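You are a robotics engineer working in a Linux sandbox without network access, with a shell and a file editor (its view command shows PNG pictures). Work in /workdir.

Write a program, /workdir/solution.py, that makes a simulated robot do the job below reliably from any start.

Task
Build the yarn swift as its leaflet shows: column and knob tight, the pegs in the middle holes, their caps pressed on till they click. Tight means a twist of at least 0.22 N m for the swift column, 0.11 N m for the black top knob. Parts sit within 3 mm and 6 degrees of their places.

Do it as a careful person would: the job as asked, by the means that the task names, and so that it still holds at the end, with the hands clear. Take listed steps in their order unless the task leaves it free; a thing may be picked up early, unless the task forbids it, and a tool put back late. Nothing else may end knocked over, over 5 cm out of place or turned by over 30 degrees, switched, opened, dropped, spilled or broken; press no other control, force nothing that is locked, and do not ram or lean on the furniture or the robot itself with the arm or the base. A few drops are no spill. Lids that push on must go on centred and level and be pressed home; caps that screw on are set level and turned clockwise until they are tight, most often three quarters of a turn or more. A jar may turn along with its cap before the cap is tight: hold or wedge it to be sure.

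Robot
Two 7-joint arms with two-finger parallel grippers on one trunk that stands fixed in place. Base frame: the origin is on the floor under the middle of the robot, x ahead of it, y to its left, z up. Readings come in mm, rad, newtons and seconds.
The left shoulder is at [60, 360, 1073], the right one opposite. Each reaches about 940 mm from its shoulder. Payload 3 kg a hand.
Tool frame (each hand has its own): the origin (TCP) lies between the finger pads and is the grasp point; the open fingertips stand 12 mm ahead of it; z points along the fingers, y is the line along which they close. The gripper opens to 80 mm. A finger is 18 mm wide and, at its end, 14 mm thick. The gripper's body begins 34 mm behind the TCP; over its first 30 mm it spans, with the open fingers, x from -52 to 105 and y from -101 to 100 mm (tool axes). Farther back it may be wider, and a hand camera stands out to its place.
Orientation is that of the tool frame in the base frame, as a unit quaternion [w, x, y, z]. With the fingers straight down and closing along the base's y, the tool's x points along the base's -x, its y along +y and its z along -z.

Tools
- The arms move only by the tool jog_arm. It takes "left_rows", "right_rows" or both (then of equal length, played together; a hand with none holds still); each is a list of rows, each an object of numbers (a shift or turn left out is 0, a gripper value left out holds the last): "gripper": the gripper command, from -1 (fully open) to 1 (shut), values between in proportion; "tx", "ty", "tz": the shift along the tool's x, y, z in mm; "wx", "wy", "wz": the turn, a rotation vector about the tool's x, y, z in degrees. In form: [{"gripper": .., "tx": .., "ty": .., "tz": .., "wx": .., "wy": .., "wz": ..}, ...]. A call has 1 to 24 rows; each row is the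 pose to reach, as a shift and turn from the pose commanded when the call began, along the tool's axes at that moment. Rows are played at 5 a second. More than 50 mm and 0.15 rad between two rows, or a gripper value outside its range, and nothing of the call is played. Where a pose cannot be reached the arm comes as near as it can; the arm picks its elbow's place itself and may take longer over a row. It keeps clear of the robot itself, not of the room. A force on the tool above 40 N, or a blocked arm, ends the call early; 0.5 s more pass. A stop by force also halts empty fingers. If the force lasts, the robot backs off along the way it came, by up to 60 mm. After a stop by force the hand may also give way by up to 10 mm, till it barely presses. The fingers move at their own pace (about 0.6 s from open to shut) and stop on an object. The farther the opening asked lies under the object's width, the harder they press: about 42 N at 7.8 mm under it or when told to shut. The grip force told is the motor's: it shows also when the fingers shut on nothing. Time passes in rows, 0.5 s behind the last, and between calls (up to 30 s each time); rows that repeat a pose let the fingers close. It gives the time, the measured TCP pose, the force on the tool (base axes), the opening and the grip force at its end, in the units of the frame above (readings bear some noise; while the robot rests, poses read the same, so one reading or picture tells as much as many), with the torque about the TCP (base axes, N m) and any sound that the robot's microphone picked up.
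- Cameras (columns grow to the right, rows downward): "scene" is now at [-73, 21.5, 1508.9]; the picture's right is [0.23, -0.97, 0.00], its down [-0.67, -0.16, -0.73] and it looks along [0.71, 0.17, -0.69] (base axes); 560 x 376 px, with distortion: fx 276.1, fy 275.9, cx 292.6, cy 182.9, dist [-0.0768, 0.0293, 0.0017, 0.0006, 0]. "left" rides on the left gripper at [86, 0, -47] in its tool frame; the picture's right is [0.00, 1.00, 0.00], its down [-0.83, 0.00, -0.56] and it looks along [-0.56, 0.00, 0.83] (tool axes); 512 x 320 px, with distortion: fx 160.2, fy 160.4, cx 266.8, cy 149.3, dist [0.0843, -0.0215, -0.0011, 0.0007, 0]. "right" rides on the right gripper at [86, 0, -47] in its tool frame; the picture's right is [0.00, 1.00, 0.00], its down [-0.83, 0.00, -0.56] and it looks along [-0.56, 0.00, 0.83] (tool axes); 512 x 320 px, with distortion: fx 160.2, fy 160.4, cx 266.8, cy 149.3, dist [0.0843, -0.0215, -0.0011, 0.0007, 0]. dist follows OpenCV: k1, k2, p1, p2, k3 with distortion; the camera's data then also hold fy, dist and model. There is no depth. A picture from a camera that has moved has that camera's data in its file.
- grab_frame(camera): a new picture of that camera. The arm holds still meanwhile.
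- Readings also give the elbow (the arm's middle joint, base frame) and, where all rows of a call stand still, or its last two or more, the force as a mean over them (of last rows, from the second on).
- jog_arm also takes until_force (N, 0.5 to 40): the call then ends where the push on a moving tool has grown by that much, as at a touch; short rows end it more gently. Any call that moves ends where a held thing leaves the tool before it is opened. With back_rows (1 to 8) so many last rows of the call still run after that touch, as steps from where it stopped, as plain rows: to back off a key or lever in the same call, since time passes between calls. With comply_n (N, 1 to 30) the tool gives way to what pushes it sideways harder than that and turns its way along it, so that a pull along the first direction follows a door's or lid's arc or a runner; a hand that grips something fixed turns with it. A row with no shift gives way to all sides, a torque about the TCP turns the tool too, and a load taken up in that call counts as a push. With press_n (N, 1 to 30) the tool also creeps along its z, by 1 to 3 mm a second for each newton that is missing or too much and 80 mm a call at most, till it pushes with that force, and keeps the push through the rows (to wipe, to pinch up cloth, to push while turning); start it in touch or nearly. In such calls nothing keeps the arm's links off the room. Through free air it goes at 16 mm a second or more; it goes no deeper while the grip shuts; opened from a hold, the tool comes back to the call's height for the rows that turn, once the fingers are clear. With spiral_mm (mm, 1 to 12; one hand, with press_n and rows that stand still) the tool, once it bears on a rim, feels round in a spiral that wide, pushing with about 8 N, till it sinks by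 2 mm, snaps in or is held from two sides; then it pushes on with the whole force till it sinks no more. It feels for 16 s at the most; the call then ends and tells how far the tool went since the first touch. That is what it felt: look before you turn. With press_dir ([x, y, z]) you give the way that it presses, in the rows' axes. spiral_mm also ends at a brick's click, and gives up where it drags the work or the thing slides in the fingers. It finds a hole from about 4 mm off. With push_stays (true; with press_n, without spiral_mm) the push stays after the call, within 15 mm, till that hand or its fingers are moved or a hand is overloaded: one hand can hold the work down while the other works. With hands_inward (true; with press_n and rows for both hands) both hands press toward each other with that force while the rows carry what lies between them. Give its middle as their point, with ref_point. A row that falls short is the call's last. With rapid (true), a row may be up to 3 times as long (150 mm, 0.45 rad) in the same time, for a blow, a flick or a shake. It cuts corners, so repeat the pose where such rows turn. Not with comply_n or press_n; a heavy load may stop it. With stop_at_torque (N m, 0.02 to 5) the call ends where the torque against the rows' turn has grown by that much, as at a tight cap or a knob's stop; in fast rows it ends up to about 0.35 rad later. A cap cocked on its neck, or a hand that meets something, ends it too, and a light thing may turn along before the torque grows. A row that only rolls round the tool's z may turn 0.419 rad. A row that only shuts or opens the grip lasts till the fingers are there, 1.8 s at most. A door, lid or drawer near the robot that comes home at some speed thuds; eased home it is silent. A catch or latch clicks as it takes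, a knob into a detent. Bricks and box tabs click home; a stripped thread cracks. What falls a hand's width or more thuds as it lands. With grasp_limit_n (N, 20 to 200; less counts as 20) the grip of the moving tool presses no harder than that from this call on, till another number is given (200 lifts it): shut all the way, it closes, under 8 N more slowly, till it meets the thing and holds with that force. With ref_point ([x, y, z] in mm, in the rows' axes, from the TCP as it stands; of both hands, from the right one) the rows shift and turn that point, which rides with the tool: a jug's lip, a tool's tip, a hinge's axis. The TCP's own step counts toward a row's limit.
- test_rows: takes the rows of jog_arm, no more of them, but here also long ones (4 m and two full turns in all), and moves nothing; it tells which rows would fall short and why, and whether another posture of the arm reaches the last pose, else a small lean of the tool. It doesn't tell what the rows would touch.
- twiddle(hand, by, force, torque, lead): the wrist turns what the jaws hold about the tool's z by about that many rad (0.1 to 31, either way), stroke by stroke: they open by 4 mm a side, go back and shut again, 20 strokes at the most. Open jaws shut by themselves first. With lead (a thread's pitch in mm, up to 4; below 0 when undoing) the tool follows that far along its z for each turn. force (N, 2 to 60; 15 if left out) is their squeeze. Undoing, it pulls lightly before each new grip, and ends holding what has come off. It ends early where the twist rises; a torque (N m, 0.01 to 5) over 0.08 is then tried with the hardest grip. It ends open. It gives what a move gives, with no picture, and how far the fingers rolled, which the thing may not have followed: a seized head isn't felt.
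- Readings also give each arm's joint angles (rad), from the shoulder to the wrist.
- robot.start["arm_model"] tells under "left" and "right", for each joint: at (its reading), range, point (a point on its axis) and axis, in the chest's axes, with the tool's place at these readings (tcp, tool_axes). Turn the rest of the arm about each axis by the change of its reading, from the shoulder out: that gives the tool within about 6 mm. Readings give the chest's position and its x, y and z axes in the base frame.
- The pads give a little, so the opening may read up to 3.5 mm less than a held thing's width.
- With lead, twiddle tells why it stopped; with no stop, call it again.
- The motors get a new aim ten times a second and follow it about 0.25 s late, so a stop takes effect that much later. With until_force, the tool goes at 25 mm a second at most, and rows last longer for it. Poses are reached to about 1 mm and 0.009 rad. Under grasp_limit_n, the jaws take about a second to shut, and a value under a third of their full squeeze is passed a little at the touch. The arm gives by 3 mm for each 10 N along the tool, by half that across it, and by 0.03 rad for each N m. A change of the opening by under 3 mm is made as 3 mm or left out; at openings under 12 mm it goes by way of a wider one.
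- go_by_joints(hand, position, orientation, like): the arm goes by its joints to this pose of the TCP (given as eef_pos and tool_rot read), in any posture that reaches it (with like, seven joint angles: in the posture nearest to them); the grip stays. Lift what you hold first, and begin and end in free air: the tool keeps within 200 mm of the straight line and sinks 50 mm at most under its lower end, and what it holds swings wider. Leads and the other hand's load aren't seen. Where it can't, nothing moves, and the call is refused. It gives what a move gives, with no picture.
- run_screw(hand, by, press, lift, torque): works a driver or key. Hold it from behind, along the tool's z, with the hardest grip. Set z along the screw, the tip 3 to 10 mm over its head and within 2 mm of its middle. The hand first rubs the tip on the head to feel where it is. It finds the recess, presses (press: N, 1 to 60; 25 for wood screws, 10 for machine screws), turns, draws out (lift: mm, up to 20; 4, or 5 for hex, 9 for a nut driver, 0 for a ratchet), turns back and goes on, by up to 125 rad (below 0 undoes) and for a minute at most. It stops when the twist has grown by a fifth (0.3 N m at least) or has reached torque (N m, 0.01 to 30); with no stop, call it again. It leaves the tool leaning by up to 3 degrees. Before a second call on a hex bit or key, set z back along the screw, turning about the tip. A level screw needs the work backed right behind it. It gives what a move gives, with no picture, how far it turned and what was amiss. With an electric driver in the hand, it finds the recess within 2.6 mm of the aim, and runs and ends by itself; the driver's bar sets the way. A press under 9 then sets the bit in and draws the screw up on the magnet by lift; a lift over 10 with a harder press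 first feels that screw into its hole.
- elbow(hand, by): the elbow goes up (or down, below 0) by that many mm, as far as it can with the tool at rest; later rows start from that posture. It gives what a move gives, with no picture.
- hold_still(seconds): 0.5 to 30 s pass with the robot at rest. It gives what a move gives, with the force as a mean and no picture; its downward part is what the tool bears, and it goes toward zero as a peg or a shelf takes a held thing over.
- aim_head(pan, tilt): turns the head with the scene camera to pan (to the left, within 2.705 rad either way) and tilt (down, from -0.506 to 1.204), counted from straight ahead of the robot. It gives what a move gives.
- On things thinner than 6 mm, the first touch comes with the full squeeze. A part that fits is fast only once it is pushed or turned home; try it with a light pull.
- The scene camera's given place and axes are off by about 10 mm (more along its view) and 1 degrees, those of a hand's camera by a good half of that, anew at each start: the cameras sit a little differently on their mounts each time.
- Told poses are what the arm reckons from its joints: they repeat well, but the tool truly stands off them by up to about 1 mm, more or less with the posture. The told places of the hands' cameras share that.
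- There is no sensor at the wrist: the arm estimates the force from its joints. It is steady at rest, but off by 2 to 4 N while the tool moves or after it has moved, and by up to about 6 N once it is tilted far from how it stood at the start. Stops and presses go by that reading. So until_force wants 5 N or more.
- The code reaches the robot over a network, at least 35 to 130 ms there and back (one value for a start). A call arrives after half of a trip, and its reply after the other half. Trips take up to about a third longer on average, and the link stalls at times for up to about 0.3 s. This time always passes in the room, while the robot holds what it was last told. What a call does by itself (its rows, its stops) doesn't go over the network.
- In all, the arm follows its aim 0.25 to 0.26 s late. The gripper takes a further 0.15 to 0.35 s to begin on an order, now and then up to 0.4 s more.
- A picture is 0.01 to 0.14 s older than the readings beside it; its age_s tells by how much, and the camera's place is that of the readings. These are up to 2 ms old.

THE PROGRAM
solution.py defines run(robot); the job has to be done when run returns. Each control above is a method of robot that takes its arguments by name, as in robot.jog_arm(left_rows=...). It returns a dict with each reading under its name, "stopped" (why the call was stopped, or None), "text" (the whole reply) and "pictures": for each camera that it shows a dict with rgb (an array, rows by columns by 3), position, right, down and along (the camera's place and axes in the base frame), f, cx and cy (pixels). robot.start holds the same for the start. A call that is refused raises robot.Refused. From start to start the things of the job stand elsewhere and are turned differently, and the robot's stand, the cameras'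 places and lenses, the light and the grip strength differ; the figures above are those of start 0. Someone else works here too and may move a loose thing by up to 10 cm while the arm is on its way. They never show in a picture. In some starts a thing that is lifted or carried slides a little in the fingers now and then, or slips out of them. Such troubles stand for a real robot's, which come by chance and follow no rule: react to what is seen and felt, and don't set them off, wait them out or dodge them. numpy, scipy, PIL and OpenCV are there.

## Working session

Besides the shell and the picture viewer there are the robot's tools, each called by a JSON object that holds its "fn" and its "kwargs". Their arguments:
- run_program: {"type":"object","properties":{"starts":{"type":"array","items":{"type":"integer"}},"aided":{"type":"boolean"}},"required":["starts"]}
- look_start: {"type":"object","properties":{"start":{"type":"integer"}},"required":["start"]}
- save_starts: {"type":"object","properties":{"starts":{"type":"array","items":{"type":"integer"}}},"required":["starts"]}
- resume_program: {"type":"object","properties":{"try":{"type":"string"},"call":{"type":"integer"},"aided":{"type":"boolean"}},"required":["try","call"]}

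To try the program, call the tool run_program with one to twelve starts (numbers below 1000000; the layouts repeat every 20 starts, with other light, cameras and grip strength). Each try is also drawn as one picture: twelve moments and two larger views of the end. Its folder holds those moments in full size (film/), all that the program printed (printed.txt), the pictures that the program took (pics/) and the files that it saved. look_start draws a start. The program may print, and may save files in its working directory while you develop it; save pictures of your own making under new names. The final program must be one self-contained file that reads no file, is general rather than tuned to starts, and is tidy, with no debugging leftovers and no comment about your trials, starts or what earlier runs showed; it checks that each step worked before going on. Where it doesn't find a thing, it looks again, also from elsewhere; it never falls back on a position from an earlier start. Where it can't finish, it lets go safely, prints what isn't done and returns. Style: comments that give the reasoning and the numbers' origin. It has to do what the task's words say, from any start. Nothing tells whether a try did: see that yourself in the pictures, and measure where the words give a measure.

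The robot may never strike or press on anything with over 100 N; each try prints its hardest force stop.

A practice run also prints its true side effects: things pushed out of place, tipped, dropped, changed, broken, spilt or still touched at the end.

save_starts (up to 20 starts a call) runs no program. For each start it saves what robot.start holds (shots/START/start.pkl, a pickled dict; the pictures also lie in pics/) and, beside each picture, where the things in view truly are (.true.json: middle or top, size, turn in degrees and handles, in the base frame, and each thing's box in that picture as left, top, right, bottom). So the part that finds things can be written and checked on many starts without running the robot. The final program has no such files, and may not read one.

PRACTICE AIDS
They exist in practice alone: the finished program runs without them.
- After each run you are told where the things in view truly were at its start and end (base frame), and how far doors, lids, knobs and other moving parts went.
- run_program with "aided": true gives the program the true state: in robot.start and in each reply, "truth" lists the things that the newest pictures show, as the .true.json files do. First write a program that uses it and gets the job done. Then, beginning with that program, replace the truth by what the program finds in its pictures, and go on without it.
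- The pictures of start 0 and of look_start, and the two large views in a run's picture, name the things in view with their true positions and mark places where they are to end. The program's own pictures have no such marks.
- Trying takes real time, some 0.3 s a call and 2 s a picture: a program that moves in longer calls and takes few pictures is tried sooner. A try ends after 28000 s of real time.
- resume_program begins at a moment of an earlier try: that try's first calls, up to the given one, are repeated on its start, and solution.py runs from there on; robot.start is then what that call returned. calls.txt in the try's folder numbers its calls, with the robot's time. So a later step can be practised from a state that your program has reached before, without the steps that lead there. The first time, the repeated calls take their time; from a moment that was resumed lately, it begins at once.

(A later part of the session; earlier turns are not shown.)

```bash
cd /workdir; wc -l src/*.py; cat dev/e1.py; cat dev/ed.py
```

```text
   109 src/a_head.py
   183 src/b_parts.py
   134 src/c_view.py
   190 src/d_fit.py
    58 src/e_table.py
   197 src/f_find.py
   242 src/g_arm.py
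   182 src/h_room.py
   501 src/i_plan.py
   109 src/j_swift.py
   169 src/k_survey.py
   270 src/l_skills.py
   249 src/m_build.py
   198 src/n_run.py
  2791 total
import sys; sys.path.insert(0,'/workdir/dev')
from ed import *
sub('a_head','''def yaw_of(m):
    return math.atan2(-m[0, 1], m[1, 1])
''','''def yaw_of(m):
    """Heading of a pose, by its y axis unless that stands up, as in a bar on its side."""
    return math.atan2(-m[0, 1], m[1, 1]) if abs(m[2, 1]) < 0.7 else math.atan2(m[1, 0], m[0, 0])


def roll_of(m):
    return math.atan2(m[2, 1], m[2, 2])
''')
sub('k_survey','''        start = self.robot.start
        views = [View(''','''        def place(frame):
            # Until the cameras are calibrated, the bench may be 30 mm off and the leaflet upright.
            self.bench = Bench(frame, leaflet_on(frame, 3 * DEG), 15.0)

        start = self.robot.start
        views = [View(''','''        # Until the cameras are calibrated, the bench may be 30 mm off and the leaflet upright.
        self.bench = Bench(frame, leaflet_on(frame, 3 * DEG), 15.0)
''','''        place(frame)
        # The head can take the top's lower edge for its upper one, 50 mm off; from above, only
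        # the upper one shows.  These two places are clear even with such an error.
        for spot in OVERVIEWS["left"][:2]:
            views[3:] = views[3:] + self.look_from(self.hands[0], *spot)
        place(likeliest_bench(views[:3] + [view for view in views[3:] if view.hand])[1])
''')
def sub(p,*pairs):
    p='/workdir/src/'+p; s=open(p).read()
    for a,b in zip(pairs[::2],pairs[1::2]):
        assert s.count(a)==1,(p,a,s.count(a))
        s=s.replace(a,b)
    open(p,'w').write(s)
def between(p,start,end,new):
    p='/workdir/src/'+p; s=open(p).read(); a=s.index(start); b=s.index(end,a+1) if end else len(s)
    open(p,'w').write(s[:a]+new+s[b:])
```

```bash
cd /workdir; cat src/a_head.py src/b_parts.py src/c_view.py
```

```text
"""Builds the yarn swift in the order of its leaflet.

Lengths are in mm and angles in rad.  A pose is a 4x4 matrix in the robot's base frame.
"""
import collections
import copy
import functools
import itertools
import math
from dataclasses import dataclass, field, replace

import cv2
import numpy as np
from numpy.linalg import inv
from scipy.spatial.distance import cdist
from scipy.spatial.transform import Rotation

HANDS = ("left", "right")
UP = np.array([0.0, 0.0, 1.0])
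DEG = math.pi / 180

# The bench, measured in rectified pictures.  Its frame has the origin at the front right
# corner of the top, x toward the wall and y to the left.
TABLE_Z = 745.0
TABLE_DEPTH, TABLE_WIDTH = 500.0, 670.0
LEAFLET_X, LEAFLET_Y = 371.0, (139.0, 561.0)    # the foot of the leaflet, which leans back


class Trouble(Exception):
    """A step did not work out; the message says what was seen or felt."""


# ---------------------------------------------------------------------------- geometry

def dot(a, b):
    return np.einsum("...i,...i->...", a, b)[..., None]


def cross(a, b):
    """As np.cross, but far quicker on small arrays."""
    return a[..., [1, 2, 0]] * b[..., [2, 0, 1]] - a[..., [2, 0, 1]] * b[..., [1, 2, 0]]


def unit(v):
    return v / (np.sqrt(dot(v, v)) + 1e-12)


def heading(angle):
    return np.array([math.cos(angle), math.sin(angle), 0.0])


def wrap(angle, period=2 * math.pi):
    return (angle + period / 2) % period - period / 2


def rot(vector):
    """Rotation matrix of a rotation vector."""
    return cv2.Rodrigues(np.asarray(vector, float))[0]


def rotvec(matrix):
    return Rotation.from_matrix(matrix[:3, :3]).as_rotvec()


def pose(position=(0, 0, 0), rotation=None):
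    m = np.eye(4)
    m[:3, 3] = position
    if rotation is not None:
        m[:3, :3] = rotation
    return m


def flat(x, y, yaw=0.0, z=TABLE_Z):
    """Pose of something that stands upright."""
    return pose((x, y, z), rot(UP * yaw))


def apply(m, points):
    return np.asarray(points, float) @ m[:3, :3].T + m[:3, 3]


def box_points(xs, ys, zs):
    return np.array(list(itertools.product(xs, ys, zs)), float)


def shifted(m, shift):
    return pose(shift) @ m


def raised(m, height):
    return shifted(m, UP * height)


def swung(m, centre, angle):
    """A pose after a turn about the vertical through a point."""
    return pose(centre, rot(UP * angle)) @ pose(-centre) @ m


def yaw_of(m):
    return math.atan2(-m[0, 1], m[1, 1])


def tilt_of(m):
    return math.acos(np.clip(m[2, 2], -1, 1))


def apart(a, b):
    """Level distance between two poses."""
    return float(np.linalg.norm(a[:2, 3] - b[:2, 3]))


# ---------------------------------------------------------------------------- the parts

class Shape:
    """Samples of a part's edges, to be matched with pictures, and the solids that it is made
    of.  The origin lies under its middle; a bar runs along x."""

    def __init__(self):
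        self.rows, self.solids = [], []

    def edges(self, points, tangents, first, second, marked=False, coloured=True):
        """Samples between two faces with these normals.  They show where one face is turned
        away; `marked` ones, such as the rim of a dark hole, show anyway."""
        # Corners are rounded off, and at the bottom they also fade into the part's shadow.
        bevel = -0.35 if marked else np.where(points[..., 2:] == 0, 0.8, 0.2)
        points = points - bevel * unit(first + second)
        columns = np.broadcast_arrays(points, tangents, first, second, [marked, coloured, 0.0])
        self.rows.append(np.stack(columns, -2).reshape(-1, 5, 3))
        table = np.concatenate(self.rows)
        self.points, self.tangents, self.first, self.second = table[:, :4].transpose(1, 0, 2)
        self.marked, self.coloured = table[:, 4, :2].T > 0

    def lathe(self, profile, x=0.0, coloured=True):
        """Adds an upright round piece from its (radius, height) profile, bottom first."""
        turn = np.arange(32) * math.pi / 16
        out, before, after = (np.array([heading(a + d) for a in turn])
                              for d in (0, -math.pi / 32, math.pi / 32))
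        around, centre = np.cross(UP, out), np.array([x, 0.0, 0.0])
        profile = np.array([(0, profile[0][1]), *profile, (0, profile[-1][1])], float)
        ways = unit(np.diff(profile, axis=0))
        for k in range(1, len(ways)):
            (r, z), (end_r, end_z), (a, b), (c, d) = *profile[k:k + 2], *ways[k - 1:k + 1]
            if a * d - b * c > 0:
                self.edges(centre + r * out + z * UP, around, b * out - a * UP, d * out - c * UP,
                           coloured=coloured)
            if end_z > z:
                for along in spaced(end_z - z, 2.5):
                    self.edges(centre + (r + along * c / d) * out + (z + along) * UP,
                               c * out + d * UP, d * before - c * UP, d * after - c * UP,
                               coloured=coloured)
                r = (r + end_r) / 2
                self.solids.append((centre + (-r, -r, z), centre + (r, r, end_z), True))
        return self

    def bar(self, length, width, height, notch=0.0):
        """Adds a bar with a half-deep notch that wide, on top or (below 0) underneath."""
        end, side, gap = length / 2, width / 2, abs(notch) / 2
        outline = [(-end, 0), (end, 0), (end, height), (-end, height)]
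        if notch:
            level = height if notch > 0 else 0
            cut = [(gap, level), (gap, height / 2), (-gap, height / 2), (-gap, level)]
            outline = (outline[:3] + cut + outline[3:] if notch > 0
                       else outline[:1] + cut[::-1] + outline[1:])
            floor = height / 2 * (notch < 0)
            self.solids.append(((-gap, -side, floor), (gap, side, floor + height / 2), False))
        self.solids += [((-end, -side, 0), (-gap, side, height), False),
                        ((gap, -side, 0), (end, side, height), False)]
        corners, y = np.insert(np.array(outline, float), 1, 0, axis=1), np.array([0, 1.0, 0])
        steps = np.roll(corners, -1, 0) - corners
        normals = np.cross(unit(steps), -y)
        for k, corner in enumerate(corners):
            if np.dot(steps[k], normals[k - 1]) < 0:
                self.edges(corner + np.outer(spaced(width, 4) - side, y), y, normals[k - 1],
                           normals[k])
            line = corner + np.outer(spaced(np.linalg.norm(steps[k]), 6), unit(steps[k]))
            for sign in (1, -1):
                self.edges(line + sign * side * y, unit(steps[k]), sign * y, normals[k])
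        return self

    def holes(self, radius, height, *places):
        out = np.array([heading(a) for a in np.arange(12) * math.pi / 6])
        for x in places:
            self.edges((x, 0, height) + radius * out, np.cross(UP, out), UP if height else -UP,
                       -out, marked=True)
        return self

    def rim(self, *corners):
        """Adds the edges of a level top, clockwise from corner to corner."""
        corners = np.insert(np.array(corners, float), 2, 0, axis=1)
        for corner, step in zip(corners, np.diff(corners, axis=0)):
            line = corner + np.outer(spaced(np.linalg.norm(step), 8), unit(step))
            self.edges(line, unit(step), UP, np.cross(UP, unit(step)), marked=True)
        return self


def spaced(length, step):
    count = max(1, round(length / step))
    return (np.arange(count) + 0.5) * length / count


@dataclass(eq=False)
class Kind:
    name: str
    shape: Shape
    colour: str
    size: tuple          # length, width, height
    grip_height: float   # of the TCP over the part's bottom
    grip_width: float

    @property
    def is_bar(self):
        return self.size[0] > 100

    @property
    def band(self):
        """From which height to which the fingers close on a round part."""
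        return next((low[2], high[2]) for low, high, _ in self.shape.solids
                    if abs(high[0] - low[0] - self.grip_width) < 0.5)


# Sizes were measured in calibrated close pictures.  The fingertips stand 12 ahead of the TCP,
# so a grip height of 12.7 takes a flat part with the tips just off the table.  The bars that
# lap over another one are held high, since the tips come down on that other bar.
HOLE_PLACES = [side * x for x in (85, 115, 145) for side in (1, -1)]
PEG_CIRCLE, RACK_PITCH = 115.0, 42.0
RACK_HOLES = RACK_PITCH * np.array([-1.5, -0.5, 0.5, 1.5])
STUDDED_FOOT = Kind("studded foot", Shape().bar(240, 36, 22, 37).lathe([(4, 11), (4, 34)],
                                                                       coloured=False),
                    "orange", (240, 36, 22), 15, 36)
CROSS_FOOT = Kind("cross foot", Shape().bar(240, 36, 22, -37).holes(4.5, 22, 0),
                  "orange", (240, 36, 22), 25, 36)
COLUMN = Kind("column", Shape().lathe([(17, 0), (17, 12), (13, 22), (13, 28), (17, 37), (17, 40)])
              .lathe([(5, 40), (5, 71), (3, 71), (3, 80)], coloured=False),
              "brown", (34, 34, 80), 58, 10)
RING = Kind("white ring", Shape().lathe([(16, 0), (16, 6)]).holes(5.4, 6, 0),
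            "white", (32, 32, 6), 12.7, 32)
PALE_ARM = Kind("pale arm", Shape().bar(320, 26, 20, 26.8).holes(4.4, 20, *HOLE_PLACES)
                .holes(5.4, 10, 0), "pale", (320, 26, 20), 12.7, 26)
DARK_ARM = Kind("dark arm", Shape().bar(320, 26, 20, -26.8).holes(4.4, 20, *HOLE_PLACES)
                .holes(5.4, 20, 0), "brown", (320, 26, 20), 22, 26)
WASHER = Kind("brass washer", Shape().lathe([(12, 0), (12, 4)]).holes(5.4, 4, 0),
              "brass", (24, 24, 4), 12.5, 24)
KNOB = Kind("black knob", Shape().lathe([(11.6, 0), (11.6, 10), (16, 14), (16, 23), (13.3, 25)]),
            "black", (32, 32, 25), 22, 32)
PEG = Kind("peg", Shape().lathe([(4, 0), (4, 11.8), (7.1, 11.8), (7.1, 72.7), (4, 72.7), (4, 80)]),
           "pale", (14, 14, 80), 57, 14)
CAP = Kind("green cap", Shape().lathe([(11.4, 0), (12, 3), (12, 12), (10.2, 16), (7.9, 18)])
           .holes(4.1, 0, 0), "green", (24, 24, 18), 13, 24)
RACK = Kind("peg rack", Shape().bar(168, 30, 18), "orange", (168, 30, 18), 0, 0)
LEAFLET = Kind("leaflet", Shape().bar(4, 422, 308), None, (4, 422, 308), 0, 0)
BENCH = Kind("bench", Shape().rim((450, 0), (0, 0), (0, TABLE_WIDTH), (450, TABLE_WIDTH)),
             None, (TABLE_DEPTH, TABLE_WIDTH, 0), 0, 0)


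@dataclass(eq=False)
class Thing:
    kind: Kind
    pose: np.ndarray
    present: bool = True    # False for a seat that is still empty

    @property
    def place(self):
        return self.pose[:3, 3]

    @property
    def middle(self):
        return apply(self.pose, (0, 0, self.kind.size[2] / 2))

    @property
    def top(self):
        return apply(self.pose, self.kind.shape.points)[:, 2].max()

    @property
    def racked(self):
        return self.kind is PEG and 3 < self.place[2] - TABLE_Z < 9 and tilt_of(self.pose) < 0.3

    @property
    def fallen(self):
        """Whether a loose part lies otherwise than upright on the bench or in the rack."""
        return bool(not self.racked
                    and (tilt_of(self.pose) > 2 * DEG or self.place[2] > TABLE_Z + 2))


@functools.cache
def ground(kind, margin, height=0.0, step=10.0):
    """Points all over a part's underside, widened by a margin and raised to a height."""
    length, width, _ = kind.size
    x, y = (np.linspace(-s / 2, s / 2, math.ceil(s / step) + 1) for s in (length, width))
    points = box_points(x, y, [0])
    if not kind.is_bar:
        points *= (width / 2 / np.maximum(np.linalg.norm(points, axis=1), width / 2))[:, None]
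    return points * (1 + 2 * margin / np.array([length, width, 1])) + height * UP


# ---------------------------------------------------------------------------- pictures

# Nominal seat of a hand's camera in the tool frame (columns: right, down, along).
_S, _C = math.sin(34.2 * DEG), math.cos(34.2 * DEG)
NOMINAL_MOUNT = pose((85.9, 0, -47.5), np.array([[0, 1, 0], [-_C, 0, -_S], [-_S, 0, _C]]).T)

# Colours against the bench's grey top, as measured on the parts under many lights: the hue (the
# direction of log(G/B), log(R/G) in degrees) with how far a pixel strays from it, and then
# ranges of saturation and log brightness, which differ between lit and shaded faces.
COLOURS = {"white": (35, 0.03, ((-0.04, 0.06), (0.32, 1.0))),
           "black": (35, 0.04, ((-0.1, 0.08), (-3.0, -0.9))),
           "pale": (34, 0.025, ((0.17, 0.45), (0.15, 1.0)), ((0.36, 0.6), (-1.3, 0.2))),
           "orange": (45, 0.04, ((0.55, 0.85), (-1.3, 0.2))),
           "brown": (57, 0.035, ((0.33, 0.62), (-2.2, -0.3))),
           "brass": (20, 0.06, ((0.6, 1.2), (-1.0, 0.4)), ((0.45, 0.8), (0.0, 0.6))),
           "green": (-34, 0.07, ((0.42, 0.8), (-1.5, 0.3)))}


def segments_hit_box(start, ends, low, high, is_round=False):
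    """Which segments from one start to many ends pass through an axis-aligned box, or through
    the upright cylinder inside it."""
    step = ends - start + 1e-9
    a, b = (low - start) / step, (high - start) / step
    near, far = np.minimum(a, b).T, np.maximum(a, b).T
    enter = np.maximum(np.maximum(near[0], near[1]), np.maximum(near[2], 0))
    leave = np.minimum(np.minimum(far[0], far[1]), np.minimum(far[2], 1))
    hit = enter < leave
    if is_round:
        start, step = (start - np.add(low, high) / 2)[:2], step[..., :2]
        nearest = np.clip(-(step @ start) / (step ** 2).sum(-1), enter, leave)
        hit &= np.linalg.norm(start + nearest[..., None] * step, axis=-1) < (high[0] - low[0]) / 2
    return hit


class View:
    """One picture and where it was taken from.  A hand's camera is placed by the tool's pose
    and the hand's calibrated mount, so a better mount corrects older pictures too."""

    def __init__(self, picture, hand=None):
        self.rgb = picture["rgb"].astype(np.float32)
        self.lens = (picture["f"], picture.get("fy", picture["f"]), picture["cx"], picture["cy"])
        self.dist = tuple(picture.get("dist", (0, 0, 0, 0, 0)))
        self.hand, self.tones, self.colours, self.load = hand, None, {}, []
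        if hand is None:
            axes = np.array([picture[k] for k in ("right", "down", "along")]).T
            self.camera, self.own = pose(picture["position"], axes), np.zeros(self.rgb.shape[:2])
        else:
            self.tool, self.opening = hand.pose.copy(), hand.opening
            if hand.load:
                self.load = [Thing(hand.load.kind, self.tool @ hand.load.pose)]
            self.remount()

    def remount(self):
        """Places the camera and masks the gripper's own fingers and palm."""
        self.camera, self.own = self.tool @ self.hand.mount, np.zeros(self.rgb.shape[:2], np.uint8)
        half = self.opening / 2
        pieces = [((-22, 22), (y, y + 25), (-70, -33)) for y in range(0, 100, 25)]
        pieces += [((-10, 10), (half - 0.5, half + 16), (-8, 13)),
                   ((-11, 11), (half + 1, half + 24), (-22, -6)),
                   ((-12, 12), (half, half + 28), (-40, -20))]
        for piece, side in itertools.product(pieces, (1, -1)):
            corners = np.array(list(itertools.product(*piece))) * (1, side, 1)
            uv = self.project(apply(self.tool, corners))[0].round().astype(np.int32)
            cv2.fillConvexPoly(self.own, cv2.convexHull(uv), 1)

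    def project(self, points):
        """Pixels of points in the room, and which of them the picture shows."""
        (fx, fy, cx, cy), (k1, k2, p1, p2, k3) = self.lens, self.dist
        q = (points - self.camera[:3, 3]) @ self.camera[:3, :3]
        depth = np.maximum(q[..., 2], 5.0)
        x, y = q[..., 0] / depth, q[..., 1] / depth
        # The lens model folds back beyond about 60 degrees off the axis.
        r2 = np.minimum(x * x + y * y, 2.9)
        bend = 1 + r2 * (k1 + r2 * (k2 + r2 * k3))
        u = (x * bend + 2 * p1 * x * y + p2 * (r2 + 2 * x * x)) * fx + cx
        v = (y * bend + p1 * (r2 + 2 * y * y) + 2 * p2 * x * y) * fy + cy
        rows, columns = self.own.shape
        shown = (q[..., 2] > 10) & (r2 < 2.9) & (u > 2) & (u < columns - 3)
        shown &= (v > 2) & (v < rows - 3)
        shown &= self.own[(v * shown).astype(int), (u * shown).astype(int)] == 0
        return np.stack([u, v], -1), shown

    def sample(self, uv, image=None):
        uv = np.clip(uv, -9, 2000).astype(np.float32)
        return cv2.remap(self.rgb if image is None else image, uv[..., 0], uv[..., 1],
                         cv2.INTER_LINEAR, borderMode=cv2.BORDER_REPLICATE)

    def balance(self, bench):
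        """Takes the bench's grey top as the reference for exposure and colour cast.  The light
        changes across the bench, so the reference starts as the less reddish half of what shows
        within the top's outline and then follows what is like it from place to place."""
        light = np.log(self.rgb + 8)
        tones = np.stack([light[..., 0] - light[..., 1], light[..., 1] - light[..., 2],
                          light.mean(-1)], -1)
        points = plane_grid(bench.frame, (10, 490), (10, 660), 18).reshape(-1, 3)
        uv, shown = self.project(points)
        shown &= ~hidden_by(bench.leaflet, self.camera[:3, 3], points, 8.0)
        nodes = np.mgrid[8:tones.shape[1]:16, 8:tones.shape[0]:16].T
        uv = uv[shown] if shown.sum() > 15 else nodes.reshape(-1, 2)
        top = self.sample(uv[None], tones)[0]
        grey = np.median(top[top[:, 0] <= np.percentile(top[:, 0], 45)], 0)
        for places in (uv, uv, uv, nodes.reshape(-1, 2)):
            trust = np.exp(-0.5 * (((top - grey) / (0.04, 0.05, 0.3)) ** 2).sum(-1)) + 1e-5
            weight = trust / (1 + cdist(places, uv, "sqeuclidean") / 30 ** 2) ** 3
            grey = weight @ top / weight.sum(1, keepdims=True)
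        grey = grey.reshape(*nodes.shape[:2], 3).astype(np.float32)
        self.tones, self.colours = tones - cv2.resize(grey, tones.shape[1::-1]), {}
        return self

    def likeness(self, colour):
        """How well each pixel fits a colour, from 0 to 1."""
        if colour not in self.colours:
            hue, stray, *faces = COLOURS[colour]
            red, green, light = cv2.split(self.tones)
            c, s = math.cos(hue * DEG), math.sin(hue * DEG)
            saturation, aside = c * green + s * red, c * red - s * green
            off = np.min([np.hypot((saturation - saturation.clip(*strong)) / 0.04,
                                   (light - light.clip(*bright)) / 0.08)
                          for strong, bright in faces], 0)
            self.colours[colour] = np.clip((4 - np.hypot(off, aside / stray)) / 3, 0, 1)
        return self.colours[colour]

    def rectify(self, points, image=None):
        """The picture resampled at a grid of points, and where that is valid."""
        uv, shown = self.project(points)
        return self.sample(uv, image), shown


def plane_grid(frame, x_range, y_range, step, height=0.0):
    """Points on a level plane of a frame; rows follow its x and columns its y."""
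    x, y = np.meshgrid(np.arange(*x_range, step), np.arange(*y_range, step), indexing="ij")
    return apply(frame, np.stack([x, y, np.full_like(x, height, float)], -1))
```

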